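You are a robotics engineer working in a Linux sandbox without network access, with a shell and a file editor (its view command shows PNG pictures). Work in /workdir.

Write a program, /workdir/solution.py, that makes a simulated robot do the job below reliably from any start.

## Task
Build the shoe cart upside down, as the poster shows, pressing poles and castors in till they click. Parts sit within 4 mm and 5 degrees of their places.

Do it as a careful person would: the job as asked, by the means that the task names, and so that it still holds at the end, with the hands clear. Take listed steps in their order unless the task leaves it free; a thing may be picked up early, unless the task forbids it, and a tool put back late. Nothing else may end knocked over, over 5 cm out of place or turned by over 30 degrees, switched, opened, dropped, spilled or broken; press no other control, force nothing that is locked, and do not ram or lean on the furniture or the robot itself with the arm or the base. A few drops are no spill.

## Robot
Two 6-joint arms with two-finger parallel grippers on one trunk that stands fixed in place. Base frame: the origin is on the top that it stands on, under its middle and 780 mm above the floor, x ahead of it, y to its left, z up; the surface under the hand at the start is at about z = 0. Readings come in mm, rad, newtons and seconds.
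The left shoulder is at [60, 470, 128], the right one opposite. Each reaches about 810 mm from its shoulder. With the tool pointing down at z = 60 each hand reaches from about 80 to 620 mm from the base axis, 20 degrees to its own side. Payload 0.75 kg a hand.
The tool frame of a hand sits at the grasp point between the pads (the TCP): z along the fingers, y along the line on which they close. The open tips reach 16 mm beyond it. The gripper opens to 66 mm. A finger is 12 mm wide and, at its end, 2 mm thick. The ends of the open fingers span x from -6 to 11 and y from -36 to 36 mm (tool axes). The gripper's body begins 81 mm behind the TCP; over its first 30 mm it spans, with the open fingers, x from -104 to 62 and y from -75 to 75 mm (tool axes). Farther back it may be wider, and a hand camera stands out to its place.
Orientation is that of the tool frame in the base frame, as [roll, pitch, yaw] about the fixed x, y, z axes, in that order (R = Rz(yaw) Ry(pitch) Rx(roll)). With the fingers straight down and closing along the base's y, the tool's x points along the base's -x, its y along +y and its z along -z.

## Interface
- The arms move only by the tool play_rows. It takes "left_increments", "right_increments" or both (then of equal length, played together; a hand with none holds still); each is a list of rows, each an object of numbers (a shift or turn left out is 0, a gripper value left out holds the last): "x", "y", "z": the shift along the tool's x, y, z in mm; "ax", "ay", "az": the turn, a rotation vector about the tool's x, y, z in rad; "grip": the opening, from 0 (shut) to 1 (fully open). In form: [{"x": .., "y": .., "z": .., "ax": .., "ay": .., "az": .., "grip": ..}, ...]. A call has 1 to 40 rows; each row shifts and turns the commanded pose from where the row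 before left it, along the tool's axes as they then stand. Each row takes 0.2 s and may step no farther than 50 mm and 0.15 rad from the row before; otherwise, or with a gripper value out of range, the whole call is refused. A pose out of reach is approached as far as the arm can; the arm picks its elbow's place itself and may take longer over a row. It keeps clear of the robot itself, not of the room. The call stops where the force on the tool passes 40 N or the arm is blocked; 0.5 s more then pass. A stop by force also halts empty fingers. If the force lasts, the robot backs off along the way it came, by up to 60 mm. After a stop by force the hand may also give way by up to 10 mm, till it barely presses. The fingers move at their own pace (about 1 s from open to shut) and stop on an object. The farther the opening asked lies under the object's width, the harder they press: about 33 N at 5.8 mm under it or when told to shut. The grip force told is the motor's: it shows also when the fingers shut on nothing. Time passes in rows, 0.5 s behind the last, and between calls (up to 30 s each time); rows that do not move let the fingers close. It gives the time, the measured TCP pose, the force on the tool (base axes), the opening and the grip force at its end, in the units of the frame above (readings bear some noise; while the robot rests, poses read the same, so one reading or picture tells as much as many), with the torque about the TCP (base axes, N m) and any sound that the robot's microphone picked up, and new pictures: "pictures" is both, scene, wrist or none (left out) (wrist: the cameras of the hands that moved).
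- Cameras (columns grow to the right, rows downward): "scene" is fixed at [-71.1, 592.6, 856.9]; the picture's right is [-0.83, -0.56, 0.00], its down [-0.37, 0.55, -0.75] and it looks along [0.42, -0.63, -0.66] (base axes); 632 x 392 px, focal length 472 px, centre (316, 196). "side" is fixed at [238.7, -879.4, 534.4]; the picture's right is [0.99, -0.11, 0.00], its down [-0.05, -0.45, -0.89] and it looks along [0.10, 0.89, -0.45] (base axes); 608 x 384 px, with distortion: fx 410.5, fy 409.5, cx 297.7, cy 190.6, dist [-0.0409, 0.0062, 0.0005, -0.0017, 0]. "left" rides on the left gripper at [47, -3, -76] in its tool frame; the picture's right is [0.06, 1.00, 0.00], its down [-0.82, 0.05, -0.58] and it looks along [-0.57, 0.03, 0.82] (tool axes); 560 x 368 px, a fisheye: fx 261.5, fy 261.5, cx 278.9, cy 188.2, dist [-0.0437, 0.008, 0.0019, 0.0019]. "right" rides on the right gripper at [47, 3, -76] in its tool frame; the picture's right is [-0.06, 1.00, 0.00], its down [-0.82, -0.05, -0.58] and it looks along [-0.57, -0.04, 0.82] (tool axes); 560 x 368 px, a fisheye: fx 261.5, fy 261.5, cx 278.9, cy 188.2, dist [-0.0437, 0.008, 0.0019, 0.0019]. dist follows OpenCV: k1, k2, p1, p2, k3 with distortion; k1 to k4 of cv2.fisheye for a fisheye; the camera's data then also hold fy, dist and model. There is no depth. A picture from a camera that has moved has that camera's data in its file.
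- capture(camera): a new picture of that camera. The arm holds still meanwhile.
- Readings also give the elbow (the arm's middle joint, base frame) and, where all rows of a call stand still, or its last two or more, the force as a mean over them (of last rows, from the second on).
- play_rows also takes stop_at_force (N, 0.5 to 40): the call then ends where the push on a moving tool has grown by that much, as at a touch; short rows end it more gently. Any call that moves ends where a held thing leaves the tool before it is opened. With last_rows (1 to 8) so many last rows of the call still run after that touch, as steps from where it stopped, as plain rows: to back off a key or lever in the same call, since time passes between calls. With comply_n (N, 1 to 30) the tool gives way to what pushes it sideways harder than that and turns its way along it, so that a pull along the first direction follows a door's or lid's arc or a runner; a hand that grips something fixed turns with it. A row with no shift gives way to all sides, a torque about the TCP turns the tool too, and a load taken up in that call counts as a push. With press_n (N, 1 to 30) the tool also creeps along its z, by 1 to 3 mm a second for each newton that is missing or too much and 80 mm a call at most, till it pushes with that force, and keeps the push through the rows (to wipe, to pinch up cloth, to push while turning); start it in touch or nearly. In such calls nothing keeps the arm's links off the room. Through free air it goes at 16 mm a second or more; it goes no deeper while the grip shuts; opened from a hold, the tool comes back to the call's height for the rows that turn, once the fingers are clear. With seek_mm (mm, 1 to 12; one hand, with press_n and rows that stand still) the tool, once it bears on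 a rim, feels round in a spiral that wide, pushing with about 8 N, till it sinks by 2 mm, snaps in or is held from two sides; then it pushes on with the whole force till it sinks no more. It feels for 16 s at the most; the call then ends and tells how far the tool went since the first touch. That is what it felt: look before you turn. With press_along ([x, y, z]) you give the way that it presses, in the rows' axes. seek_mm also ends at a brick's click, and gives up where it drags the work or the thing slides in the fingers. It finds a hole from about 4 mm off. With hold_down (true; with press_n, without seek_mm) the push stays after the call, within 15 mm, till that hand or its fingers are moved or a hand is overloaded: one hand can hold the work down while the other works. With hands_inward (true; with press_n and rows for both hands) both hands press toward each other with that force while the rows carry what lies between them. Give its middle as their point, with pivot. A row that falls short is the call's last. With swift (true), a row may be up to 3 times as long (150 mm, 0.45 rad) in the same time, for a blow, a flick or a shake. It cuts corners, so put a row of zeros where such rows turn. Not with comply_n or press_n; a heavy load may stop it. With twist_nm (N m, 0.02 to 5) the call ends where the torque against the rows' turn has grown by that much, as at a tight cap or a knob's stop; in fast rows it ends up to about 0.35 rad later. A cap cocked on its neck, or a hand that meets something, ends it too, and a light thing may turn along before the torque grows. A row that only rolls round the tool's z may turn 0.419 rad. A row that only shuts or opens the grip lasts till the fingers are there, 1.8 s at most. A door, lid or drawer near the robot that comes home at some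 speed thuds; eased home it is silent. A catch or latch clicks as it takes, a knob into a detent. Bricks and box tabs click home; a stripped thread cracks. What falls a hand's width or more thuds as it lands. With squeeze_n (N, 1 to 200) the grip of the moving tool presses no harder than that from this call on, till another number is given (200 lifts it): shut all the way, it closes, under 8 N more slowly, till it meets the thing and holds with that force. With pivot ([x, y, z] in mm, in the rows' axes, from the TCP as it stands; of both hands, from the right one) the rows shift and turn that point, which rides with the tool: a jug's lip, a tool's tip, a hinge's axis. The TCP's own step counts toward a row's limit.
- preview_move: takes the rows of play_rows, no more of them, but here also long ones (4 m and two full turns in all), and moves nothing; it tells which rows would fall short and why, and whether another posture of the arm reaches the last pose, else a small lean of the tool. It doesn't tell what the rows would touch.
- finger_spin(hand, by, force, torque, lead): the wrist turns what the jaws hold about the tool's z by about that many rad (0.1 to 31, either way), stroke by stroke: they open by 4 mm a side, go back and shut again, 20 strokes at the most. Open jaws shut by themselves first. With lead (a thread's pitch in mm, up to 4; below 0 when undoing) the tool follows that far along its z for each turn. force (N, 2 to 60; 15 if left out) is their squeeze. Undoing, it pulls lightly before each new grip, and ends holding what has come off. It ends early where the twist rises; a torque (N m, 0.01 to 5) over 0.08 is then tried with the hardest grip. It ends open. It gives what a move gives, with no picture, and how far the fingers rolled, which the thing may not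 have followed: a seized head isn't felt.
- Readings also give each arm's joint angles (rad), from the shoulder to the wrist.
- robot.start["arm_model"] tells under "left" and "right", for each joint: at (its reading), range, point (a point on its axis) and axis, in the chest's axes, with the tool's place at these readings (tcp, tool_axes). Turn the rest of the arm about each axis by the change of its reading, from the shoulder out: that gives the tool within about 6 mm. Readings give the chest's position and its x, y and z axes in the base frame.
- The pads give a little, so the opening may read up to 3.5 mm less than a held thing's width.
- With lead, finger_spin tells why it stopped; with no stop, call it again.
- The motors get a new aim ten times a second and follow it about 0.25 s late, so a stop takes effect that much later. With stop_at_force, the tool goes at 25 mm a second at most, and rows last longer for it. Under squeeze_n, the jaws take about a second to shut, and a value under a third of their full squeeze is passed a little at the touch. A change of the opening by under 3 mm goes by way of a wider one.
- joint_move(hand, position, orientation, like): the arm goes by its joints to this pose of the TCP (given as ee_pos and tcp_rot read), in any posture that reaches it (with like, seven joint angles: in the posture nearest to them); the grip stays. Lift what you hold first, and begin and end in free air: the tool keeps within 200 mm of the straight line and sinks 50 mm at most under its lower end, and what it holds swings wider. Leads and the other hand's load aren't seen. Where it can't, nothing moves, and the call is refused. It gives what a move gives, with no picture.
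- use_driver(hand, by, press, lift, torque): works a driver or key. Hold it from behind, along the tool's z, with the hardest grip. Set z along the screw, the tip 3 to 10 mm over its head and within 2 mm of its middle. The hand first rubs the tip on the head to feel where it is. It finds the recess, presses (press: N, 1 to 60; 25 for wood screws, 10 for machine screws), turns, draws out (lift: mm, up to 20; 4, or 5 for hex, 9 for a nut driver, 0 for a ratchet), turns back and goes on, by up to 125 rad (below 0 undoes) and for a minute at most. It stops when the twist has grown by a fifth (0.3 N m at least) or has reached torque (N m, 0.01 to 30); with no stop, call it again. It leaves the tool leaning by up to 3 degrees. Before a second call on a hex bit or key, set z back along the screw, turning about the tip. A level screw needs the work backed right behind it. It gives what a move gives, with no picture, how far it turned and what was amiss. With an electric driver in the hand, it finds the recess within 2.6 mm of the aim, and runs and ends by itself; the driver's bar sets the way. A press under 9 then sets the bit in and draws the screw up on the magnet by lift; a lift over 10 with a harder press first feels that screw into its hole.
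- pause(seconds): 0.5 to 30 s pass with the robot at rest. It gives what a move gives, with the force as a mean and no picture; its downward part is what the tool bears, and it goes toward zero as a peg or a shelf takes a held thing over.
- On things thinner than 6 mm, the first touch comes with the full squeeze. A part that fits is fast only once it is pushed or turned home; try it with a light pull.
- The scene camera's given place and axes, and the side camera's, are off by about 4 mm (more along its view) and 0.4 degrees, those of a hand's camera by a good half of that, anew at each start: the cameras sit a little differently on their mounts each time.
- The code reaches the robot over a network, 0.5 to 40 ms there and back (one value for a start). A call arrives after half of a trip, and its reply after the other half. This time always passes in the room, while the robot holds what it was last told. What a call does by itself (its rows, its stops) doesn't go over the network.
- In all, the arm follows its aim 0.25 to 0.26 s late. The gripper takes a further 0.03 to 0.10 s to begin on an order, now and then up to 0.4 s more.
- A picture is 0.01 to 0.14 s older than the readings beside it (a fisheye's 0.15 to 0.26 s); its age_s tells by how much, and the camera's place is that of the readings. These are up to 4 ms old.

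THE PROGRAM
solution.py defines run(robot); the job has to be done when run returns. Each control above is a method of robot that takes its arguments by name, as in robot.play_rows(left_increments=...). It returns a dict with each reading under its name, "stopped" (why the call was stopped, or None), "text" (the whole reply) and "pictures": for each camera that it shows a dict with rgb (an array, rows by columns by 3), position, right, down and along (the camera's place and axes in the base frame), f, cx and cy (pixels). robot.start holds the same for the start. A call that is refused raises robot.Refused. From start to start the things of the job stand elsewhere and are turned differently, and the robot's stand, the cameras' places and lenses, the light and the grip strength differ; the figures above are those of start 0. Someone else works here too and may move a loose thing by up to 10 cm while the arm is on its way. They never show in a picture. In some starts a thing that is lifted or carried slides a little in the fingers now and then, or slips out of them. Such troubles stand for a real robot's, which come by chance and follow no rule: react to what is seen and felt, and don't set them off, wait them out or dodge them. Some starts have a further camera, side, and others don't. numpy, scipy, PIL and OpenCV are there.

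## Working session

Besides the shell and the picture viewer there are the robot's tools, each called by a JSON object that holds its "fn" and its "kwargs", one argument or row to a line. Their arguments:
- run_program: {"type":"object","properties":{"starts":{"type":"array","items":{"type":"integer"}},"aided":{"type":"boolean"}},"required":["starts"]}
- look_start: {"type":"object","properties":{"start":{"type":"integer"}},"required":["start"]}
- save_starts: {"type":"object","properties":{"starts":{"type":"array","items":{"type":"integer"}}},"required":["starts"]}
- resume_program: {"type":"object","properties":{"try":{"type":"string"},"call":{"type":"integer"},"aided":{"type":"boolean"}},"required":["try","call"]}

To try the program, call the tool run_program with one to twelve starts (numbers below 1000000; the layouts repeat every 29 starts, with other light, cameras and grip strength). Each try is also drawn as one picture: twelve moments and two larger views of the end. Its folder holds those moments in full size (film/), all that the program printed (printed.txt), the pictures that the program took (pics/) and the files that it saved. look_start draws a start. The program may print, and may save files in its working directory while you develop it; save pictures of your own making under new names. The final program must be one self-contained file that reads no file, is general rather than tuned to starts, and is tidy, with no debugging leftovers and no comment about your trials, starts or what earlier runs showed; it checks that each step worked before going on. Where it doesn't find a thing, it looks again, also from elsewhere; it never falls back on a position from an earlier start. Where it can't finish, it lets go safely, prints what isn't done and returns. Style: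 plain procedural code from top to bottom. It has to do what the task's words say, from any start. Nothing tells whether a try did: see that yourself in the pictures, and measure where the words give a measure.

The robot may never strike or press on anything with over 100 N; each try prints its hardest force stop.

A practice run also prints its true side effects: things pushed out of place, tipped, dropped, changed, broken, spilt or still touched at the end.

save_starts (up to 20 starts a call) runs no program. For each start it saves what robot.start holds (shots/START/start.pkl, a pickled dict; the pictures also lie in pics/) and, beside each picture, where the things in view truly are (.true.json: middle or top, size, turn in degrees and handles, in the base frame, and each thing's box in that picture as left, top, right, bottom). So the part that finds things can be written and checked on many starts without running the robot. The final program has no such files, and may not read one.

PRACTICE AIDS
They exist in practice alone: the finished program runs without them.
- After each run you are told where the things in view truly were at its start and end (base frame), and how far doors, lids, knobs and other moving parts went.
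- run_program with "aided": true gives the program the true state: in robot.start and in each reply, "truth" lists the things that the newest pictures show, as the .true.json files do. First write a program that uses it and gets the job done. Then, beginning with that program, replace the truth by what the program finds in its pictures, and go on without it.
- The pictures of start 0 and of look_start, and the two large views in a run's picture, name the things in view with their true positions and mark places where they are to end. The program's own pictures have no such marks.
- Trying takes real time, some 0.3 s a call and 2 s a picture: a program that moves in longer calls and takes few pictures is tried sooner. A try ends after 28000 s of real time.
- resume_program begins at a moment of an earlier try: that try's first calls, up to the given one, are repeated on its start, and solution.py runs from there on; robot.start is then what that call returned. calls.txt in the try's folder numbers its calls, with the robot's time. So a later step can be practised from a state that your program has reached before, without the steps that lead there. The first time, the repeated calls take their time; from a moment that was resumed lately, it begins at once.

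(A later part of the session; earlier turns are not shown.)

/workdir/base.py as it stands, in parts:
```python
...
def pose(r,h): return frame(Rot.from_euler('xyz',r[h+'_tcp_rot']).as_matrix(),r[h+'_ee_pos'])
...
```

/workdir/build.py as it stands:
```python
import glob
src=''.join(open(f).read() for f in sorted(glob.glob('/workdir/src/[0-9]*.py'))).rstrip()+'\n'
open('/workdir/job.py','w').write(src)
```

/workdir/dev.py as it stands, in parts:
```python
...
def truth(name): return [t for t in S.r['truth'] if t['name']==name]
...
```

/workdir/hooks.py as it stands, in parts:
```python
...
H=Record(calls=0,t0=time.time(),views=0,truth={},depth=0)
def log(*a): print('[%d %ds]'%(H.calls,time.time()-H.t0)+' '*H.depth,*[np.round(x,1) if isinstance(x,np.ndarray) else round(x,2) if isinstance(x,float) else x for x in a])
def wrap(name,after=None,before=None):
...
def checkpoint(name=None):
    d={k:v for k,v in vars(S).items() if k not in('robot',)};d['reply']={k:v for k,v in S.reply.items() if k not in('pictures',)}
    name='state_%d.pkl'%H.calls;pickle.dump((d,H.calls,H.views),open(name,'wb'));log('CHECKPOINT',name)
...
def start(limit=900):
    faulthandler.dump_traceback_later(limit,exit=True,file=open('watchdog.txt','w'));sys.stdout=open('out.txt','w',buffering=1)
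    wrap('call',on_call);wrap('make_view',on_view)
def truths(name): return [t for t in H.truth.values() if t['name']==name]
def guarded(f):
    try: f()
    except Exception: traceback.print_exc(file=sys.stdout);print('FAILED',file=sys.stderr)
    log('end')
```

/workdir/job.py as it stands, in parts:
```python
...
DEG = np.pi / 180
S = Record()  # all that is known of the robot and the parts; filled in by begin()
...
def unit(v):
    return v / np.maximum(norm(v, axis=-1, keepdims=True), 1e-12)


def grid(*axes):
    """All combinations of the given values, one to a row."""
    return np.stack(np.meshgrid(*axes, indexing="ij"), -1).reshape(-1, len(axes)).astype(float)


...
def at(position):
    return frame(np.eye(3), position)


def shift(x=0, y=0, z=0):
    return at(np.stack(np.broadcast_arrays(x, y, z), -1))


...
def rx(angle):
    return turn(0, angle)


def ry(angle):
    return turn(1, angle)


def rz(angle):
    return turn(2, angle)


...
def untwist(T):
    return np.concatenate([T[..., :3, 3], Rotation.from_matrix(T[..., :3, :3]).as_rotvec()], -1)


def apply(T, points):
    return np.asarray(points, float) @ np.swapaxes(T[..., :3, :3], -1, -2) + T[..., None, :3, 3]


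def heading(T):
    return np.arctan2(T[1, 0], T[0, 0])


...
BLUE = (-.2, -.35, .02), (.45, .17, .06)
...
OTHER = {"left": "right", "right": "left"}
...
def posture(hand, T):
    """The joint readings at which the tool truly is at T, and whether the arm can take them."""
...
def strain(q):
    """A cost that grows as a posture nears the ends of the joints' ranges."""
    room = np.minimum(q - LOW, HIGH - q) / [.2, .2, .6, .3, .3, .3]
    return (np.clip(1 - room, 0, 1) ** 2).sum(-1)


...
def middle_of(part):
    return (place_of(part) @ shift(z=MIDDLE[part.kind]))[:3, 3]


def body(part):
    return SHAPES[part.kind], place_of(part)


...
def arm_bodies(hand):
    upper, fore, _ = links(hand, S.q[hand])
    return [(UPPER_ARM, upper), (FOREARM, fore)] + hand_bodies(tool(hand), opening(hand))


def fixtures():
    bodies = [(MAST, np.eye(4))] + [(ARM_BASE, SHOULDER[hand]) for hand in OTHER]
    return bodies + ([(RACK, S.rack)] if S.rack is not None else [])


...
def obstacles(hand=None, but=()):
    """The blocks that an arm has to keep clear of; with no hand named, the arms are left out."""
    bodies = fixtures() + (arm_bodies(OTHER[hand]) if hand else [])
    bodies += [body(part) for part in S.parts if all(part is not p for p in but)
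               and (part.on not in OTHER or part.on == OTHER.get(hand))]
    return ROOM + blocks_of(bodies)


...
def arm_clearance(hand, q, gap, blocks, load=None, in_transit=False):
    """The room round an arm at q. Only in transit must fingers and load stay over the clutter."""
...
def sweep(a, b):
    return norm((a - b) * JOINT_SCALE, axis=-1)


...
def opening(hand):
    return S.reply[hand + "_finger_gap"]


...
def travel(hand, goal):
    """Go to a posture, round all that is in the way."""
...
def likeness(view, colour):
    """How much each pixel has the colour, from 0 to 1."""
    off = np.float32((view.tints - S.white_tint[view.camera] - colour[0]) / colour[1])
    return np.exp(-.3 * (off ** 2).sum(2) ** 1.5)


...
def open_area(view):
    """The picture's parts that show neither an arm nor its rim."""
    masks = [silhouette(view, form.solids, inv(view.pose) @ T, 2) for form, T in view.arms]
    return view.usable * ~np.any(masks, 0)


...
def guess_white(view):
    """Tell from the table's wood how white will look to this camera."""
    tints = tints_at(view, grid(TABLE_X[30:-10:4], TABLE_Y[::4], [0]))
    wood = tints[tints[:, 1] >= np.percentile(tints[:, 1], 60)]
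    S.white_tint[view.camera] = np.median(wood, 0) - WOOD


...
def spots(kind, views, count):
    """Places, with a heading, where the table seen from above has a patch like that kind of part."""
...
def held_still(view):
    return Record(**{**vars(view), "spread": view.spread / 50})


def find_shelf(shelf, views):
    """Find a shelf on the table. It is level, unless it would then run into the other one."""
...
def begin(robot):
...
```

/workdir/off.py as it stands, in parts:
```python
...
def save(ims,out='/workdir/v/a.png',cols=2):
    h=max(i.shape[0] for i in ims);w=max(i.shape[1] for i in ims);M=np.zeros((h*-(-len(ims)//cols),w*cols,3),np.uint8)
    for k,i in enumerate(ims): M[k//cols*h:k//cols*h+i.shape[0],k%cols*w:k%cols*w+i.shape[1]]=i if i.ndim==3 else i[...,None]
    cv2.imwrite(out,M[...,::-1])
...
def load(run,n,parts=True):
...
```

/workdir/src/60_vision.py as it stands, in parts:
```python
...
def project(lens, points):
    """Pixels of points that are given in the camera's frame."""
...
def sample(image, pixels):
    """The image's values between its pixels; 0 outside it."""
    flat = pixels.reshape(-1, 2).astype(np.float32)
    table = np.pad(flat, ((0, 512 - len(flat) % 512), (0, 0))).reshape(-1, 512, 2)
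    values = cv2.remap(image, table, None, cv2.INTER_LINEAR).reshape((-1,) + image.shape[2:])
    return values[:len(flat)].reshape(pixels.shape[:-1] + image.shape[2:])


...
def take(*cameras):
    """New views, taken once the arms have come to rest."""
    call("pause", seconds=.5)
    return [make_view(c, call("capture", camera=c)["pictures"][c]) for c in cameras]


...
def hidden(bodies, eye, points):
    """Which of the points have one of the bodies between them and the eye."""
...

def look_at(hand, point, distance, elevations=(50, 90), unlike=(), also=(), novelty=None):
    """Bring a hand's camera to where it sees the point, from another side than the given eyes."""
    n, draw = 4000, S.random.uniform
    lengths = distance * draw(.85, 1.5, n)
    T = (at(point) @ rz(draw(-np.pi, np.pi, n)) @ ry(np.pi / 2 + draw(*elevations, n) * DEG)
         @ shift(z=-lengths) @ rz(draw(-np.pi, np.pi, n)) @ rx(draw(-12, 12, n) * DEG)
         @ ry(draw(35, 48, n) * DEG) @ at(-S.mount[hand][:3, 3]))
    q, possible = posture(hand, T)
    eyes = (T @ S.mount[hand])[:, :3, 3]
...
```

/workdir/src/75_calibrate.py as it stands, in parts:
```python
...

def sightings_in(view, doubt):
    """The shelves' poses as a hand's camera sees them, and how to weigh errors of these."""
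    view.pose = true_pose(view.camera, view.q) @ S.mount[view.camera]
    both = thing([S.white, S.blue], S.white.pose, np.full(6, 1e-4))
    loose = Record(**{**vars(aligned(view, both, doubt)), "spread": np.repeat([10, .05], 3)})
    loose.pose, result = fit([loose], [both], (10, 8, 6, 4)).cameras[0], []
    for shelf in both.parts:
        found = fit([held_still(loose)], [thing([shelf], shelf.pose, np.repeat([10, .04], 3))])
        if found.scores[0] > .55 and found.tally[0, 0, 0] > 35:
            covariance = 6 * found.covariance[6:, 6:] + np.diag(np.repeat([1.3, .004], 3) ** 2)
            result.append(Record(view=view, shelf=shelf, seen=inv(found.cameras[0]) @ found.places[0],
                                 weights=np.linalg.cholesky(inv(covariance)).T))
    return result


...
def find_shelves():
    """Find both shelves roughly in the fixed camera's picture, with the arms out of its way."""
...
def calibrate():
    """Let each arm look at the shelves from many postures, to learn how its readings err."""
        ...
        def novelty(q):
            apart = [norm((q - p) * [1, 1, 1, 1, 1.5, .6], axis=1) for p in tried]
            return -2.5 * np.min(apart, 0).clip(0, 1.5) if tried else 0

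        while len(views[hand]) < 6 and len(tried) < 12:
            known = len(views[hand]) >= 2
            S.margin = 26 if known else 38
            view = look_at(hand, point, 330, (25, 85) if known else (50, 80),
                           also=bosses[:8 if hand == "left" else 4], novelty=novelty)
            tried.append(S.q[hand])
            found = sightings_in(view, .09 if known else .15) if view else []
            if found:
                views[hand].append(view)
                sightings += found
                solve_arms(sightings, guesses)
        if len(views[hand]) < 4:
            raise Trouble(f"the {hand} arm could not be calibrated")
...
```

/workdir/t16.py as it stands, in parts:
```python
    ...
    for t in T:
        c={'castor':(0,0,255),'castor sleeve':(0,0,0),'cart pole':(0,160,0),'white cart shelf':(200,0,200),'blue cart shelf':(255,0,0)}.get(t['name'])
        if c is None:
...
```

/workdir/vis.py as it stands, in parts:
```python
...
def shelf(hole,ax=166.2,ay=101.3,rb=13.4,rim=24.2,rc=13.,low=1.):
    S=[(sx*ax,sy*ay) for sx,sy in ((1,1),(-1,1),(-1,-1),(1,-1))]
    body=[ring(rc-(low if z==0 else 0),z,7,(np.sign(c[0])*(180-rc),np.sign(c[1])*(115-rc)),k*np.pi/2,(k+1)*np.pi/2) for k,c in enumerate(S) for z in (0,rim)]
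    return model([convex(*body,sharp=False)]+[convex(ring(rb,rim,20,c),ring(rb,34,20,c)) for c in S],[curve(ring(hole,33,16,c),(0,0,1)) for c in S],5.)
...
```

View /workdir/v/a.png

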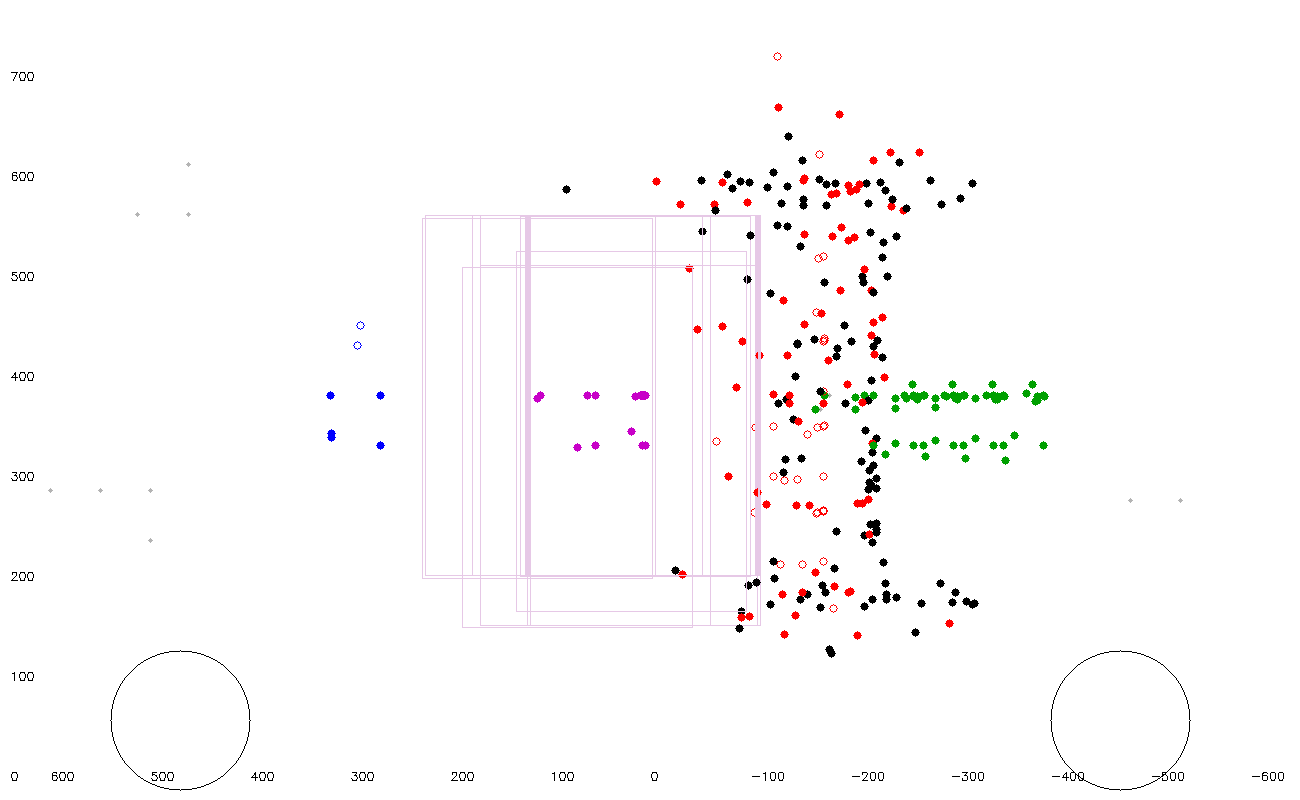

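```bash
cd /workdir; python - <<'E'
p='src/60_vision.py';s=open(p).read()
i=s.index('def look_at(')
s=s[:i]+'''def look_at(hand, point, distance, elevations=(50, 90), unlike=(), show=None, novelty=None):
    """Bring a hand's camera to where it sees the point, from another side than the given eyes."""
    n, draw = 5000, S.random.uniform
    show = point + grid(*[(-20, 20)] * 3) if show is None else show
    lengths = distance * draw(.85, 1.5, n)
    T = (at(point) @ rz(draw(-np.pi, np.pi, n)) @ ry(np.pi / 2 + draw(*elevations, n) * DEG)
         @ shift(z=-lengths) @ rz(draw(-np.pi, np.pi, n)) @ rx(draw(-12, 12, n) * DEG)
         @ ry(draw(12, 50, n) * DEG) @ at(-S.mount[hand][:3, 3]))
    q, possible = posture(hand, T)
    q, cameras, lengths = q[possible], T[possible] @ S.mount[hand], lengths[possible]
    eyes, (lens, usable) = cameras[:, :3, 3], S.blank[hand]
    cost = 2.5 * lengths / distance + .5 * strain(q) + sweep(q, S.q[hand]) / 900
    cost += 6 * (1 - sample(usable, project(lens, apply(inv(cameras), show))).mean(1))
    cost += novelty(q) if novelty else 0
    for eye in unlike:
        cost += 3 * (unit(eyes - point) @ unit(eye - point)) ** 2
    best, blocks = [], obstacles(hand)
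    for some in np.array_split(cost.argsort(), 5):
        if len(best) < 25 and len(some):
            room = arm_clearance(hand, q[some], opening(hand), blocks, S.held[hand], True)
            best = [*best, *some[room > S.margin]][:25]
    screens = fixtures() + arm_bodies(OTHER[hand])
    screens += [body(p) for p in S.parts if norm(middle_of(p) - point) > 30]
    probes = point + 11 * np.vstack([np.eye(3)[:2], -np.eye(3)[:2], [0, 0, 0]])
    best.sort(key=lambda k: cost[k] + 3 * hidden(screens, eyes[k], probes).mean())
    for k in best[:3]:
        try:
            travel(hand, q[k])
            return take(hand)[0]
        except Trouble as trouble:
            print("looking from elsewhere:", trouble)
    return None


'''
open(p,'w').write(s)
p='src/75_calibrate.py';s=open(p).read()
s=s.replace('also=bosses','show=bosses');open(p,'w').write(s)
E
cat > solution.py <<'E'
import sys;sys.path.insert(0,'/workdir')
from hooks import *
def run(robot):
    start(1500)
    wrap('sightings_in',lambda r,v,d:log('sight',v.n,v.camera,np.degrees(v.q),[(s.shelf.kind[0],(untwist(inv(v.pose@s.seen)@s.shelf.pose)*[1,1,1,57,57,57]).round(1).tolist()) for s in r]))
    def go():
        for t in robot.start['truth']: H.truth[(t['name'],tuple(t['centre']))]=t
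        job.begin(robot);job.find_shelves();log(middle_of(S.white),middle_of(S.blue));job.calibrate()
        for p in (S.white,S.blue):
            t=truths(p.kind.replace(' ',' cart '))[0];log(p.kind,middle_of(p)-t['centre'],np.degrees(heading(p.pose))-t['yaw'],np.degrees(np.arccos(p.pose[2,2])),t['tilt'])
        for h in OTHER: log(h,np.degrees(S.errors[h][:6]),S.errors[h][8:11],S.errors[h][13:16])
        checkpoint()
        for x,y in ((190,-100),(400,-100),(610,-100),(610,-310),(400,-310),(190,-310)):
            p=np.array([x,y,15.]);v=job.look_at('right',p,250,(55,90),show=p+grid((-100,0,100),(-100,0,100),[0]));log('survey',v and v.n)
        ts=truths('castor')+truths('castor sleeve');ts.sort(key=lambda t:t['centre'][0]);done=[]
        for t in ts:
            p=np.array(t['centre'],float)
            if t['name']!='castor' and any(norm(p-d)<60 for d in done): continue
            done.append(p);eyes=[]
            for k in range(2):
                v=job.look_at('right',p,150,(40,90),eyes);log('close',t['name'],p,v and v.n,v and v.pose[:3,3]-p)
                if v: eyes.append(v.pose[:3,3])
    guarded(go)
E
python build.py; python -c "import job"
```

```text
(no output)
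```

{"fn": "run_program", "kwargs": {
  "starts": [4,12,25,6,9,17],
  "aided": true
}}

```text
start 4: the program ran to its end; ended at 189 s after 110 calls; force stops 0; side effects: none; picture: runs/022_start4/film.png
truly, at the start (base frame, mm): white cart shelf middle [382.0, 113.0, 17.0], turned -2.0 degrees; blue cart shelf middle [455.0, 290.0, 31.0], turned -9.0 degrees; castor sleeve middle [210.0, -25.0, 11.0], turned -170.0 degrees; castor sleeve middle [308.0, -133.0, 25.0], turned 55.0 degrees; castor sleeve middle [381.0, -136.0, 25.0], turned 38.0 degrees; castor sleeve middle [594.0, -137.0, 17.0], turned -150.0 degrees; cart pole middle [385.0, -174.0, 28.0], turned -90.0 degrees; castor middle [164.0, -99.0, 8.0], turned 99.0 degrees; cart pole middle [385.0, -214.0, 28.0], turned -90.0 degrees; castor middle [512.0, -39.0, 26.0], turned 90.0 degrees; cart pole middle [385.0, -254.0, 28.0], turned -90.0 degrees; castor middle [480.0, -133.0, 16.0], turned -89.0 degrees; cart pole middle [385.0, -294.0, 28.0], turned -90.0 degrees; castor middle [576.0, -30.0, 18.0], turned 52.0 degrees; cart parts board middle [385.0, -179.0, 14.0], turned -90.0 degrees; sponge middle [290.0, 600.0, 16.0]
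truly, at the end (base frame, mm): white cart shelf middle [382.0, 113.0, 17.0], turned -2.0 degrees; blue cart shelf middle [455.0, 290.0, 31.0], turned -9.0 degrees; castor sleeve middle [210.0, -25.0, 11.0], turned -170.0 degrees; castor sleeve middle [308.0, -133.0, 25.0], turned 55.0 degrees; castor sleeve middle [381.0, -136.0, 25.0], turned 38.0 degrees; castor sleeve middle [594.0, -137.0, 17.0], turned -150.0 degrees; cart pole middle [385.0, -174.0, 28.0], turned -90.0 degrees; castor middle [164.0, -99.0, 8.0], turned 99.0 degrees; cart pole middle [385.0, -214.0, 28.0], turned -90.0 degrees; castor middle [512.0, -39.0, 26.0], turned 90.0 degrees; cart pole middle [385.0, -254.0, 28.0], turned -90.0 degrees; castor middle [480.0, -133.0, 16.0], turned -89.0 degrees; cart pole middle [385.0, -294.0, 28.0], turned -90.0 degrees; castor middle [576.0, -30.0, 18.0], turned 52.0 degrees; fourth cart wheel pair middle [591.0, -11.0, 18.0], turned to 1.1 degrees (shut 0.0, open 360.0); second cart wheel pair middle [533.0, -29.0, 23.0], turned to 6.5 degrees (shut 0.0, open 360.0)
truly, parts that move: second cart wheel pair turns from 0 (shut) to 360 (open) degrees: 6.5 at the start, 6.5 to 6.5 on the way, 6.5 at the end; third cart wheel pair turns from 0 (shut) to 360 (open) degrees: -0.5 at the start, -0.5 to -0.5 on the way, -0.5 at the end; first cart wheel pair turns from 0 (shut) to 360 (open) degrees: 7.9 at the start, 7.9 to 7.9 on the way, 7.9 at the end; fourth cart wheel pair turns from 0 (shut) to 360 (open) degrees: 1.1 at the start, 1.1 to 1.1 on the way, 1.1 at the end

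start 12: the program ran to its end; ended at 177 s after 98 calls; force stops 0; side effects: none; picture: runs/022_start12/film.png
truly, at the start (base frame, mm): white cart shelf middle [385.0, 8.0, 21.0], turned 0.0 degrees; blue cart shelf middle [385.0, 270.0, 17.0], turned 0.0 degrees; castor sleeve middle [245.0, -214.0, 25.0], turned 92.0 degrees; castor sleeve middle [548.0, -220.0, 11.0], turned -93.0 degrees; castor sleeve middle [377.0, -195.0, 25.0], turned -86.0 degrees; castor sleeve middle [424.0, -186.0, 25.0], turned 77.0 degrees; cart pole middle [337.0, -245.0, 28.0], turned -86.0 degrees; castor middle [216.0, -152.0, 35.0], turned -87.0 degrees; cart pole middle [340.0, -285.0, 28.0], turned -86.0 degrees; castor middle [301.0, -147.0, 35.0], turned -87.0 degrees; cart pole middle [342.0, -325.0, 28.0], turned -86.0 degrees; castor middle [602.0, -154.0, 8.0], turned -9.0 degrees; cart pole middle [345.0, -364.0, 28.0], turned -86.0 degrees; castor middle [544.0, -182.0, 18.0], turned 148.0 degrees; sponge middle [290.0, 500.0, 16.0]; second cart wheel pair middle [302.0, -147.0, 59.0], turned to -0.0 degrees (shut 0.0, open 360.0)
truly, at the end (base frame, mm): white cart shelf middle [385.0, 8.0, 21.0], turned 0.0 degrees; blue cart shelf middle [385.0, 270.0, 17.0], turned 0.0 degrees; castor sleeve middle [245.0, -214.0, 25.0], turned 92.0 degrees; castor sleeve middle [548.0, -220.0, 11.0], turned -93.0 degrees; castor sleeve middle [377.0, -195.0, 25.0], turned -86.0 degrees; castor sleeve middle [424.0, -186.0, 25.0], turned 77.0 degrees; cart pole middle [337.0, -245.0, 28.0], turned -86.0 degrees; castor middle [216.0, -152.0, 35.0], turned -87.0 degrees; cart pole middle [340.0, -285.0, 28.0], turned -86.0 degrees; castor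 middle [301.0, -147.0, 35.0], turned -87.0 degrees; cart pole middle [342.0, -325.0, 28.0], turned -86.0 degrees; castor middle [602.0, -154.0, 8.0], turned -9.0 degrees; cart pole middle [345.0, -364.0, 28.0], turned -86.0 degrees; castor middle [544.0, -182.0, 18.0], turned 148.0 degrees; third cart wheel pair middle [604.0, -136.0, 23.0], turned to 6.1 degrees (shut 0.0, open 360.0); fourth cart wheel pair middle [528.0, -165.0, 18.0], turned to -16.0 degrees (shut 0.0, open 360.0)
truly, parts that move: second cart wheel pair turns from 0 (shut) to 360 (open) degrees: -0 at the start, -0 to -0 on the way, -0 at the end; first cart wheel pair turns from 0 (shut) to 360 (open) degrees: -0 at the start, -0 to -0 on the way, -0 at the end; spray bottle trigger turns from 0 (shut) to 20 (open) degrees: -0 at the start, -0 to -0 on the way, -0 at the end; middle drawer of the bench slides from 0 (shut) to 360 (open) mm: 0 at the start, 0 to 0 on the way, 0 at the end; fourth cart wheel pair turns from 0 (shut) to 360 (open) degrees: -16 at the start, -16 to -16 on the way, -16 at the end; third cart wheel pair turns from 0 (shut) to 360 (open) degrees: 6.1 at the start, 6.1 to 6.1 on the way, 6.1 at the end

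start 25: the program ran to its end; ended at 193 s after 104 calls; force stops 0; side effects: none; picture: runs/022_start25/film.png
truly, at the start (base frame, mm): white cart shelf middle [385.0, 55.0, 17.0], turned 0.0 degrees; blue cart shelf middle [385.0, 320.0, 17.0], turned 0.0 degrees; castor sleeve middle [389.0, -170.0, 25.0], turned -151.0 degrees; castor sleeve middle [152.0, -89.0, 11.0], turned 103.0 degrees; castor sleeve middle [581.0, -242.0, 17.0], turned -86.0 degrees; castor sleeve middle [441.0, -164.0, 25.0], turned 156.0 degrees; cart pole middle [385.0, -223.0, 28.0], turned -90.0 degrees; castor middle [188.0, -152.0, 18.0], turned -100.0 degrees; cart pole middle [385.0, -263.0, 28.0], turned -90.0 degrees; castor middle [490.0, -190.0, 26.0], turned -13.0 degrees; cart pole middle [385.0, -303.0, 28.0], turned -90.0 degrees; castor middle [586.0, -181.0, 8.0], turned -15.0 degrees; cart pole middle [385.0, -343.0, 28.0], turned -90.0 degrees; castor middle [724.0, -127.0, 44.0], turned -108.0 degrees; sponge middle [290.0, 550.0, 16.0]; first cart wheel pair middle [182.0, -129.0, 18.0], turned to -3.4 degrees (shut 0.0, open 360.0)
truly, at the end (base frame, mm): white cart shelf middle [385.0, 55.0, 17.0], turned 0.0 degrees; blue cart shelf middle [385.0, 320.0, 17.0], turned 0.0 degrees; castor sleeve middle [389.0, -170.0, 25.0], turned -151.0 degrees; castor sleeve middle [152.0, -89.0, 11.0], turned 103.0 degrees; castor sleeve middle [581.0, -242.0, 17.0], turned -86.0 degrees; castor sleeve middle [441.0, -164.0, 25.0], turned 156.0 degrees; cart pole middle [385.0, -223.0, 28.0], turned -90.0 degrees; castor middle [188.0, -152.0, 18.0], turned -100.0 degrees; cart pole middle [385.0, -263.0, 28.0], turned -90.0 degrees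; castor middle [490.0, -190.0, 26.0], turned -13.0 degrees; cart pole middle [385.0, -303.0, 28.0], turned -90.0 degrees; castor middle [586.0, -181.0, 8.0], turned -15.0 degrees; cart pole middle [385.0, -343.0, 28.0], turned -90.0 degrees; castor middle [724.0, -127.0, 44.0], turned -108.0 degrees; shoe horn middle [669.0, -144.0, 8.0], turned 8.0 degrees; fourth cart wheel pair middle [723.0, -127.0, 20.0], turned to -18.1 degrees (shut 0.0, open 360.0)
truly, parts that move: first cart wheel pair turns from 0 (shut) to 360 (open) degrees: -3.4 at the start, -3.4 to -3.4 on the way, -3.4 at the end; spray bottle trigger turns from 0 (shut) to 20 (open) degrees: -0 at the start, -0 to -0 on the way, -0 at the end; middle drawer of the bench slides from 0 (shut) to 360 (open) mm: 0 at the start, 0 to 0 on the way, 0 at the end; second cart wheel pair turns from 0 (shut) to 360 (open) degrees: -2.5 at the start, -2.5 to -2.5 on the way, -2.5 at the end; third cart wheel pair turns from 0 (shut) to 360 (open) degrees: 4.9 at the start, 4.9 to 4.9 on the way, 4.9 at the end; fourth cart wheel pair turns from 0 (shut) to 360 (open) degrees: -18.1 at the start, -18.1 to -18.1 on the way, -18.1 at the end

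start 6: the program ran to its end; ended at 196 s after 110 calls; force stops 0; side effects: none; picture: runs/022_start6/film.png
truly, at the start (base frame, mm): white cart shelf middle [385.0, 5.0, 17.0], turned 0.0 degrees; blue cart shelf middle [385.0, 270.0, 17.0], turned 0.0 degrees; castor sleeve middle [504.0, -212.0, 25.0], turned 80.0 degrees; castor sleeve middle [434.0, -223.0, 25.0], turned 89.0 degrees; castor sleeve middle [181.0, -150.0, 11.0], turned 92.0 degrees; castor sleeve middle [620.0, -152.0, 17.0], turned -41.0 degrees; cart pole middle [385.0, -273.0, 28.0], turned -90.0 degrees; castor middle [269.0, -173.0, 35.0], turned -90.0 degrees; cart pole middle [385.0, -313.0, 28.0], turned -90.0 degrees; castor middle [354.0, -173.0, 35.0], turned -90.0 degrees; cart pole middle [385.0, -353.0, 28.0], turned -90.0 degrees; castor middle [439.0, -173.0, 35.0], turned -90.0 degrees; cart pole middle [385.0, -393.0, 28.0], turned -90.0 degrees; castor middle [673.0, -128.0, 11.0], turned -74.0 degrees; sponge middle [290.0, 500.0, 16.0]; spray bottle trigger middle [616.0, 462.0, 225.0], turned to -0.0 degrees (shut 0.0, open 20.0)
truly, at the end (base frame, mm): white cart shelf middle [385.0, 5.0, 17.0], turned 0.0 degrees; blue cart shelf middle [385.0, 270.0, 17.0], turned 0.0 degrees; castor sleeve middle [504.0, -212.0, 25.0], turned 80.0 degrees; castor sleeve middle [434.0, -223.0, 25.0], turned 89.0 degrees; castor sleeve middle [181.0, -150.0, 11.0], turned 92.0 degrees; castor sleeve middle [620.0, -152.0, 17.0], turned -41.0 degrees; cart pole middle [385.0, -273.0, 28.0], turned -90.0 degrees; castor middle [269.0, -173.0, 35.0], turned -90.0 degrees; cart pole middle [385.0, -313.0, 28.0], turned -90.0 degrees; castor middle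 [354.0, -173.0, 35.0], turned -90.0 degrees; cart pole middle [385.0, -353.0, 28.0], turned -90.0 degrees; castor middle [439.0, -173.0, 35.0], turned -90.0 degrees; cart pole middle [385.0, -393.0, 28.0], turned -90.0 degrees; castor middle [673.0, -128.0, 11.0], turned -74.0 degrees; fourth cart wheel pair middle [692.0, -123.0, 23.0], turned to -11.7 degrees (shut 0.0, open 360.0); shoe horn middle [664.0, -168.0, 8.0], turned 9.0 degrees
truly, parts that move: spray bottle trigger turns from 0 (shut) to 20 (open) degrees: -0 at the start, -0 to -0 on the way, -0 at the end; first cart wheel pair turns from 0 (shut) to 360 (open) degrees: -0 at the start, -0 to -0 on the way, -0 at the end; second cart wheel pair turns from 0 (shut) to 360 (open) degrees: -0 at the start, -0 to -0 on the way, -0 at the end; third cart wheel pair turns from 0 (shut) to 360 (open) degrees: -0 at the start, -0 to -0 on the way, -0 at the end; fourth cart wheel pair turns from 0 (shut) to 360 (open) degrees: -11.7 at the start, -11.7 to -11.7 on the way, -11.7 at the end

start 9: the program ran to its end; ended at 204 s after 110 calls; force stops 0; side effects: none; picture: runs/022_start9/film.png
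truly, at the start (base frame, mm): white cart shelf middle [385.0, 5.0, 17.0], turned 0.0 degrees; blue cart shelf middle [385.0, 270.0, 17.0], turned 0.0 degrees; castor sleeve middle [174.0, -214.0, 11.0], turned 91.0 degrees; castor sleeve middle [350.0, -215.0, 25.0], turned 0.0 degrees; castor sleeve middle [608.0, -123.0, 17.0], turned -9.0 degrees; castor sleeve middle [436.0, -147.0, 25.0], turned -115.0 degrees; cart pole middle [385.0, -273.0, 28.0], turned -90.0 degrees; castor middle [277.0, -207.0, 26.0], turned -3.0 degrees; cart pole middle [385.0, -313.0, 28.0], turned -90.0 degrees; castor middle [354.0, -173.0, 35.0], turned -90.0 degrees; cart pole middle [385.0, -353.0, 28.0], turned -90.0 degrees; castor middle [620.0, -223.0, 8.0], turned -11.0 degrees; cart pole middle [385.0, -393.0, 28.0], turned -90.0 degrees; castor middle [458.0, -223.0, 16.0], turned -115.0 degrees; sponge middle [290.0, 500.0, 16.0]; spray bottle trigger middle [616.0, 462.0, 225.0], turned to -0.0 degrees (shut 0.0, open 20.0)
truly, at the end (base frame, mm): white cart shelf middle [385.0, 5.0, 17.0], turned 0.0 degrees; blue cart shelf middle [385.0, 270.0, 17.0], turned 0.0 degrees; castor sleeve middle [174.0, -214.0, 11.0], turned 91.0 degrees; castor sleeve middle [350.0, -215.0, 25.0], turned 0.0 degrees; castor sleeve middle [608.0, -123.0, 17.0], turned -9.0 degrees; castor sleeve middle [436.0, -147.0, 25.0], turned -115.0 degrees; cart pole middle [385.0, -273.0, 28.0], turned -90.0 degrees; castor middle [277.0, -207.0, 26.0], turned -3.0 degrees; cart pole middle [385.0, -313.0, 28.0], turned -90.0 degrees; castor middle [354.0, -173.0, 35.0], turned -90.0 degrees; cart pole middle [385.0, -353.0, 28.0], turned -90.0 degrees; castor middle [620.0, -223.0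, 8.0], turned -11.0 degrees; cart pole middle [385.0, -393.0, 28.0], turned -90.0 degrees; castor middle [458.0, -223.0, 16.0], turned -115.0 degrees; third cart wheel pair middle [624.0, -205.0, 23.0], turned to 6.6 degrees (shut 0.0, open 360.0); shoe horn middle [662.0, -168.0, 8.0], turned 20.0 degrees
truly, parts that move: spray bottle trigger turns from 0 (shut) to 20 (open) degrees: -0 at the start, -0 to -0 on the way, -0 at the end; second cart wheel pair turns from 0 (shut) to 360 (open) degrees: -0 at the start, -0 to -0 on the way, -0 at the end; middle drawer of the bench slides from 0 (shut) to 360 (open) mm: 0 at the start, 0 to 0 on the way, 0 at the end; first cart wheel pair turns from 0 (shut) to 360 (open) degrees: -2.3 at the start, -2.3 to -2.3 on the way, -2.3 at the end; fourth cart wheel pair turns from 0 (shut) to 360 (open) degrees: -0.6 at the start, -0.6 to -0.6 on the way, -0.6 at the end; third cart wheel pair turns from 0 (shut) to 360 (open) degrees: 6.6 at the start, 6.6 to 6.6 on the way, 6.6 at the end

start 17: the program ran to its end; ended at 176 s after 104 calls; force stops 0; side effects: none; picture: runs/022_start17/film.png
truly, at the start (base frame, mm): white cart shelf middle [335.0, 55.0, 17.0], turned 0.0 degrees; blue cart shelf middle [343.0, 319.0, 17.0], turned 0.0 degrees; castor sleeve middle [432.0, -187.0, 25.0], turned -2.0 degrees; castor sleeve middle [501.0, -97.0, 25.0], turned 138.0 degrees; castor sleeve middle [555.0, -127.0, 17.0], turned 76.0 degrees; castor sleeve middle [534.0, -150.0, 11.0], turned -89.0 degrees; cart pole middle [335.0, -223.0, 28.0], turned -90.0 degrees; castor middle [146.0, -134.0, 23.0], turned 0.0 degrees; cart pole middle [335.0, -263.0, 28.0], turned -90.0 degrees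; castor middle [304.0, -123.0, 35.0], turned -90.0 degrees; cart pole middle [335.0, -303.0, 28.0], turned -90.0 degrees; castor middle [425.0, -109.0, 28.0], turned -170.0 degrees; cart pole middle [335.0, -343.0, 28.0], turned -90.0 degrees; castor middle [576.0, -64.0, 8.0], turned -1.0 degrees; spray bottle trigger middle [566.0, 513.0, 225.0], turned to -0.0 degrees (shut 0.0, open 20.0); lid of the black polish middle [280.0, -530.0, 16.0], turned -115.0 degrees
truly, at the end (base frame, mm): white cart shelf middle [335.0, 55.0, 17.0], turned 0.0 degrees; blue cart shelf middle [343.0, 319.0, 17.0], turned 0.0 degrees; castor sleeve middle [432.0, -187.0, 25.0], turned -2.0 degrees; castor sleeve middle [501.0, -97.0, 25.0], turned 138.0 degrees; castor sleeve middle [555.0, -127.0, 17.0], turned 76.0 degrees; castor sleeve middle [534.0, -150.0, 11.0], turned -89.0 degrees; cart pole middle [335.0, -223.0, 28.0], turned -90.0 degrees; castor middle [146.0, -134.0, 23.0], turned 0.0 degrees; cart pole middle [335.0, -263.0, 28.0], turned -90.0 degrees; castor middle [304.0, -123.0, 35.0], turned -90.0 degrees; cart pole middle [335.0, -303.0, 28.0], turned -90.0 degrees; castor middle [425.0, -109.0, 28.0], turned -170.0 degrees; cart pole middle [335.0, -343.0, 28.0], turned -90.0 degrees; castor middle [576.0, -64.0, 8.0], turned -1.0 degrees; fourth cart wheel pair middle [576.0, -45.0, 23.0], turned to 8.4 degrees (shut 0.0, open 360.0); shoe horn middle [601.0, -143.0, 8.0], turned 4.0 degrees
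truly, parts that move: spray bottle trigger turns from 0 (shut) to 20 (open) degrees: -0 at the start, -0 to -0 on the way, -0 at the end; middle drawer of the bench slides from 0 (shut) to 360 (open) mm: 0 at the start, 0 to 0 on the way, 0 at the end; second cart wheel pair turns from 0 (shut) to 360 (open) degrees: -0 at the start, -0 to -0 on the way, -0 at the end; third cart wheel pair turns from 0 (shut) to 360 (open) degrees: 0.5 at the start, 0.5 to 0.5 on the way, 0.5 at the end; fourth cart wheel pair turns from 0 (shut) to 360 (open) degrees: 8.4 at the start, 8.4 to 8.4 on the way, 8.4 at the end; first cart wheel pair turns from 0 (shut) to 360 (open) degrees: 1.4 at the start, 1.4 to 1.4 on the way, 1.4 at the end
```

```bash
cd /workdir; for d in runs/022*; do echo $d; stat -c '%y' $d/out.txt $d/watchdog.txt; grep -v 'sight\|survey\|close' $d/out.txt | cut -c1-150; tail -1 $d/calls.txt; done
```

```text
runs/022_start12
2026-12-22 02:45:17.930637789 +0000
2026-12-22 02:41:25.726679160 +0000
[6 11s] [387.9   3.   17. ] [382.9 269.3  16.5]
[44 123s] white shelf [-0.3  0.9 -0.6] 1.04 1.87 2
[44 123s] blue shelf [-3.3  2.7 -0.2] 0.61 0.06 0
[44 123s] left [ 0.5  0.2  0.4 -2.6  2.3  3.5] [-0.5  1.7  0.9] [ 2.9 -0.3  3.5]
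[44 123s] right [ 1.   0.1 -0.  -1.  -1.3 -0.9] [-0.5  0.3 -0.7] [-1.5 -2.5  0.2]
[44 123s] CHECKPOINT state_44.pkl
[98 232s] end
98 177.3 s capture
runs/022_start17
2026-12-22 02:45:54.078265703 +0000
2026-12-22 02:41:59.635063533 +0000
[6 10s] [332.   58.5  16.9] [405.6 387.3  16.7]
[44 117s] white shelf [-2.1 -1.   0.1] 0.31 0.09 0
[44 117s] blue shelf [65.  66.3 -0. ] -90.02 0.01 0
[44 117s] left [-0.7  0.1  0.2  2.2  1.2 -1.5] [-2.  -0.3 -2.6] [-0.6  2.8  0.8]
[44 117s] right [ 0.   0.2 -0.1 -0.2  0.7  1.3] [ 1. -0. -2.] [-0.5 -0.6 -2.5]
[44 117s] CHECKPOINT state_44.pkl
[104 234s] end
104 176.5 s capture
runs/022_start25
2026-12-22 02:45:36.893743888 +0000
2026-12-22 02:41:23.414679264 +0000
[6 12s] [378.1  45.3  16.6] [378.6 310.4  16.6]
[44 123s] white shelf [-3.6 -2.6  0.1] -0.56 0.09 0
[44 123s] blue shelf [-0.8 -2.1 -0.1] -0.68 0.04 0
[44 123s] left [ 1.8  0.3 -0.1 -3.1 -0.4 -3. ] [ 0.4 -0.1 -3.3] [-2.4 -1.4 -0.6]
[44 123s] right [-0.1  0.2  0.3  0.5  0.5 -0.7] [ 0.1  0.5 -1.8] [-0.5 -3.3  0.8]
[44 123s] CHECKPOINT state_44.pkl
[104 253s] end
104 192.9 s capture
runs/022_start4
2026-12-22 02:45:45.472998967 +0000
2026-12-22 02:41:32.390678861 +0000
[6 10s] [381.9 110.9  17.2] [456.9 287.8  29.6]
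[44 123s] white shelf [-1.8  1.1 -0.2] 0.33 0.08 0
[44 123s] blue shelf [-2.1  2.7 -1.5] 0.25 6.84 7
[44 123s] left [ 0.4  0.3  0.1 -2.2  1.9  2.6] [ 0.5 -0.3 -1.3] [ 2.3 -1.7 -3.6]
[44 123s] right [-0.3  0.3  0.5  0.5  0.9  0.2] [ 0.5  0.4 -2.6] [-0.4 -0.9  1.7]
[44 123s] CHECKPOINT state_44.pkl
[110 253s] end
110 188.8 s capture
runs/022_start6
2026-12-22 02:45:40.046045971 +0000
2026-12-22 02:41:21.622679344 +0000
[6 11s] [391.2  -5.9  17. ] [390.8 265.4  17.1]
[44 122s] white shelf [ 1.2 -5.3  0. ] -0.57 0.16 0
[44 122s] blue shelf [ 3.6 -5.  -0. ] -0.67 0.04 0
[44 122s] left [ 0.9 -0.2  0.3 -0.  -2.2 -0.7] [-1.3  1.8  3.5] [-0.2 -0.3  1.1]
[44 122s] right [-0.7 -0.1  0.2  0.5  1.5  3.1] [0.2 0.9 0.2] [ 2.6 -1.4  0.7]
[44 122s] CHECKPOINT state_44.pkl
[110 258s] end
110 196.4 s capture
runs/022_start9
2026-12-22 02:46:32.080604219 +0000
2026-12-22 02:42:01.694677545 +0000
[6 11s] [384.1   3.5  17.1] [382.7 269.5  16.4]
[44 126s] white shelf [-0.8 -2.8 -0.1] 0.2 0.17 0
[44 126s] blue shelf [-1.6 -1.5  0. ] 0.24 0.02 0
[44 126s] left [-0.9  0.1  0.   3.2  1.6  0.7] [ 1.1 -0.4 -2.2] [1.  1.1 2.1]
[44 126s] right [ 1.2  0.3  0.1 -4.7  0.8 -2.8] [-0.4  0.5  0.3] [-1.3 -0.4  1. ]
[44 126s] CHECKPOINT state_44.pkl
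[110 270s] end
110 203.6 s capture
```

```bash
cd /workdir
head -16 runs/022_start17/out.txt | cut -c1-200; cat > t17.py <<'E'
from off import *
v=load('022_start17',3);print(v.camera);guess_white(v)
for p in S.parts: p.pose=shift(z=-500)
for sh in (S.white,S.blue):
    print([np.r_[T[:2,3],heading(T)/DEG].round() for T in spots(sh.kind,[v],3)]);find_shelf(sh,[held_still(v)])
save([draw(v,[[body(S.white)],[body(S.blue)]]),cv2.resize((likeness(v,BLUE)*open_area(v)*255).astype(np.uint8),None,fx=2,fy=2)],cols=1)
E
python t17.py
```

```text
[6 10s] [332.   58.5  16.9] [405.6 387.3  16.7]
[9 20s] sight 4 left [ 37.7   9.9  82.5   6.1 105.6  12.6] [('w', [-18.2, 4.0, 5.4, -1.6, 1.9, -0.4])]
[12 28s] sight 5 left [  64.    13.7   68.9  -33.1   96.2 -109.3] [('w', [-7.2, -0.8, -5.5, 0.5, 1.7, -1.3])]
[15 36s] sight 6 left [ 91.8  -2.2 112.3 -36.9  81.7  80.6] [('w', [7.6, -3.2, 4.8, 0.8, -0.7, 0.5])]
[18 44s] sight 7 left [  58.1  -19.7  112.9  -34.5   61.3 -100.8] [('w', [-2.2, 8.1, -3.1, -0.2, 0.0, 0.0])]
[21 56s] sight 8 left [ 40.1 -39.7 107.7   6.7  68.4 139.9] [('w', [0.8, -2.7, 5.2, -3.0, 1.3, 0.2])]
[24 64s] sight 9 left [ 50.2 -57.7 130.8  -7.7  75.4  15.9] [('w', [-0.5, -3.0, 0.2, -0.1, -0.4, -0.3])]
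[28 75s] sight 10 right [ 52.1  23.1  69.7  31.6  69.1 116. ] [('w', [-8.3, -7.8, -6.9, -1.3, 1.5, -0.9]), ('b', [6.4, -5.0, -14.3, -1.3, -1.6, -1.2])]
[31 85s] sight 11 right [  46.4   29.5   61.2   19.9   56.9 -136.9] [('w', [4.3, -4.4, -1.2, -0.6, -0.5, 0.6])]
[34 91s] sight 12 right [ 87.1  37.   57.7 -59.2  74.3 -92.4] [('w', [-5.2, 7.2, 3.0, 1.8, -0.3, 0.2])]
[37 95s] sight 13 right [ 77.4   3.6 104.5 -52.8  32.6 -86.1] [('w', [-0.0, -1.8, -2.6, 0.2, 0.8, -0.4])]
[40 107s] sight 14 right [ 42.5  12.6 103.5  81.4  48.3  37.8] [('w', [3.4, -0.2, 1.2, 0.2, 0.1, -0.2])]
[43 113s] sight 15 right [ 27.8  37.   67.1  60.1 103.6  -3.8] [('w', [2.0, 0.1, 0.1, 0.2, -0.5, 0.4])]
[44 116s] sight 4 left [ 37.7   9.9  82.5   6.1 105.6  12.6] [('w', [-1.1, 2.0, 0.4, -0.4, -0.9, 0.5])]
[44 116s] sight 5 left [  64.    13.7   68.9  -33.1   96.2 -109.3] [('w', [-0.9, -3.6, -1.1, 0.1, 0.7, -0.6])]
[44 116s] sight 6 left [ 91.8  -2.2 112.3 -36.9  81.7  80.6] [('w', [1.8, -0.9, 1.2, 0.4, -0.2, 0.2])]
scene
[array([330.,  57.,   2.]), array([ 636., -441.,  -90.]), array([684., 345.,  80.])]
[array([408., 387., -90.]), array([540., 315.,  -4.]), array([408., 192., -90.])]
```

View /workdir/v/a.png

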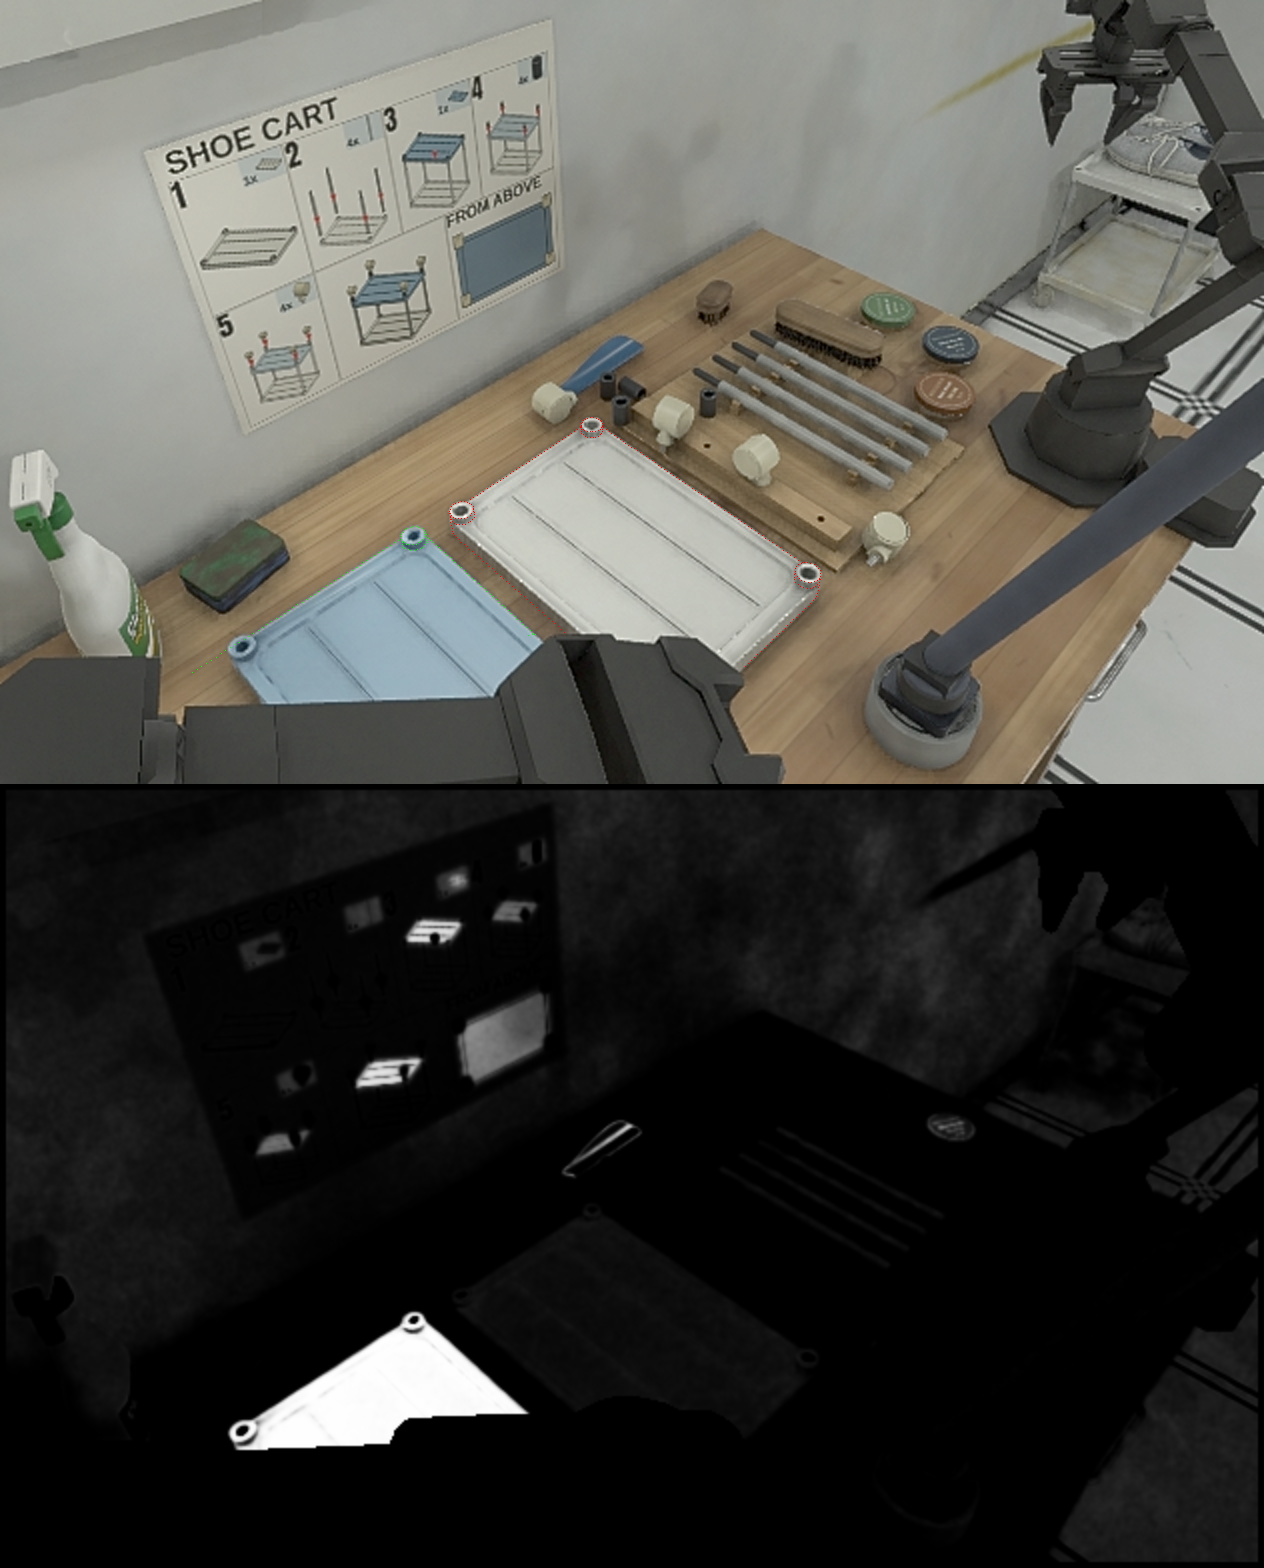

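```bash
cd /workdir; cat > t18.py <<'E'
from off import *
best=[]
P=np.array([[745,-60,120.]])
for f in glob.glob('runs/02*/views/*.pkl'):
    d=pickle.load(open(f,'rb'))
    if d['camera'] not in ('left','right'): continue
    l=apply(inv(d['pose']),P);px=project(d['lens'],l)[0]
    if l[0,2]>0 and 60<px[0]<500 and 40<px[1]<330: best.append((norm(l),f,px))
best.sort(key=lambda b:b[0]);print(best[:6])
ims=[cv2.resize(pickle.load(open(b[1],'rb'))['lens']['rgb'],None,fx=1.5,fy=1.5,interpolation=cv2.INTER_CUBIC) for b in best[:4]]
save(ims)
E
python t18.py; ls start0/pics; python -c "
import json;d=json.load(open('start0/pics/000_scene.json'));print(d.keys())
d=json.load(open('shots/0/pics/'+__import__('os').listdir('shots/0/pics')[0].split('.')[0]+'.true.json'));print({k:(v if k!='things' else v[0]) for k,v in d.items()})"
```

```text
[(np.float64(209.53801381860146), 'runs/022_start17/views/034.pkl', array([495.13,  59.17])), (np.float64(219.5432009779489), 'runs/022_start25/views/035.pkl', array([137.21, 120.77])), (np.float64(223.65956314580458), 'runs/022_start12/views/033.pkl', array([442.69, 100.23])), (np.float64(224.97854364235423), 'runs/022_start6/views/037.pkl', array([168.95, 172.54])), (np.float64(247.05237652786144), 'runs/021_start0/views/024.pkl', array([495. , 104.4])), (np.float64(266.87372046537797), 'runs/022_start4/views/018.pkl', array([416.7 ,  57.72]))]
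000_left.json
000_left.png
000_right.json
000_right.png
000_scene.json
000_scene.png
000_side.json
000_side.png
dict_keys(['position', 'right', 'down', 'along', 'f', 'cx', 'cy', 'age_s'])
{'time_s': 0.0, 'things': {'name': 'white cart shelf', 'centre': [385.0, 5.0, 17.0], 'size': [360.0, 230.0, 34.0], 'yaw': 0.0, 'tilt': 0, 'foot_top_z': [0.0, 34.0], 'box': [203, 200, 382, 333]}}
```

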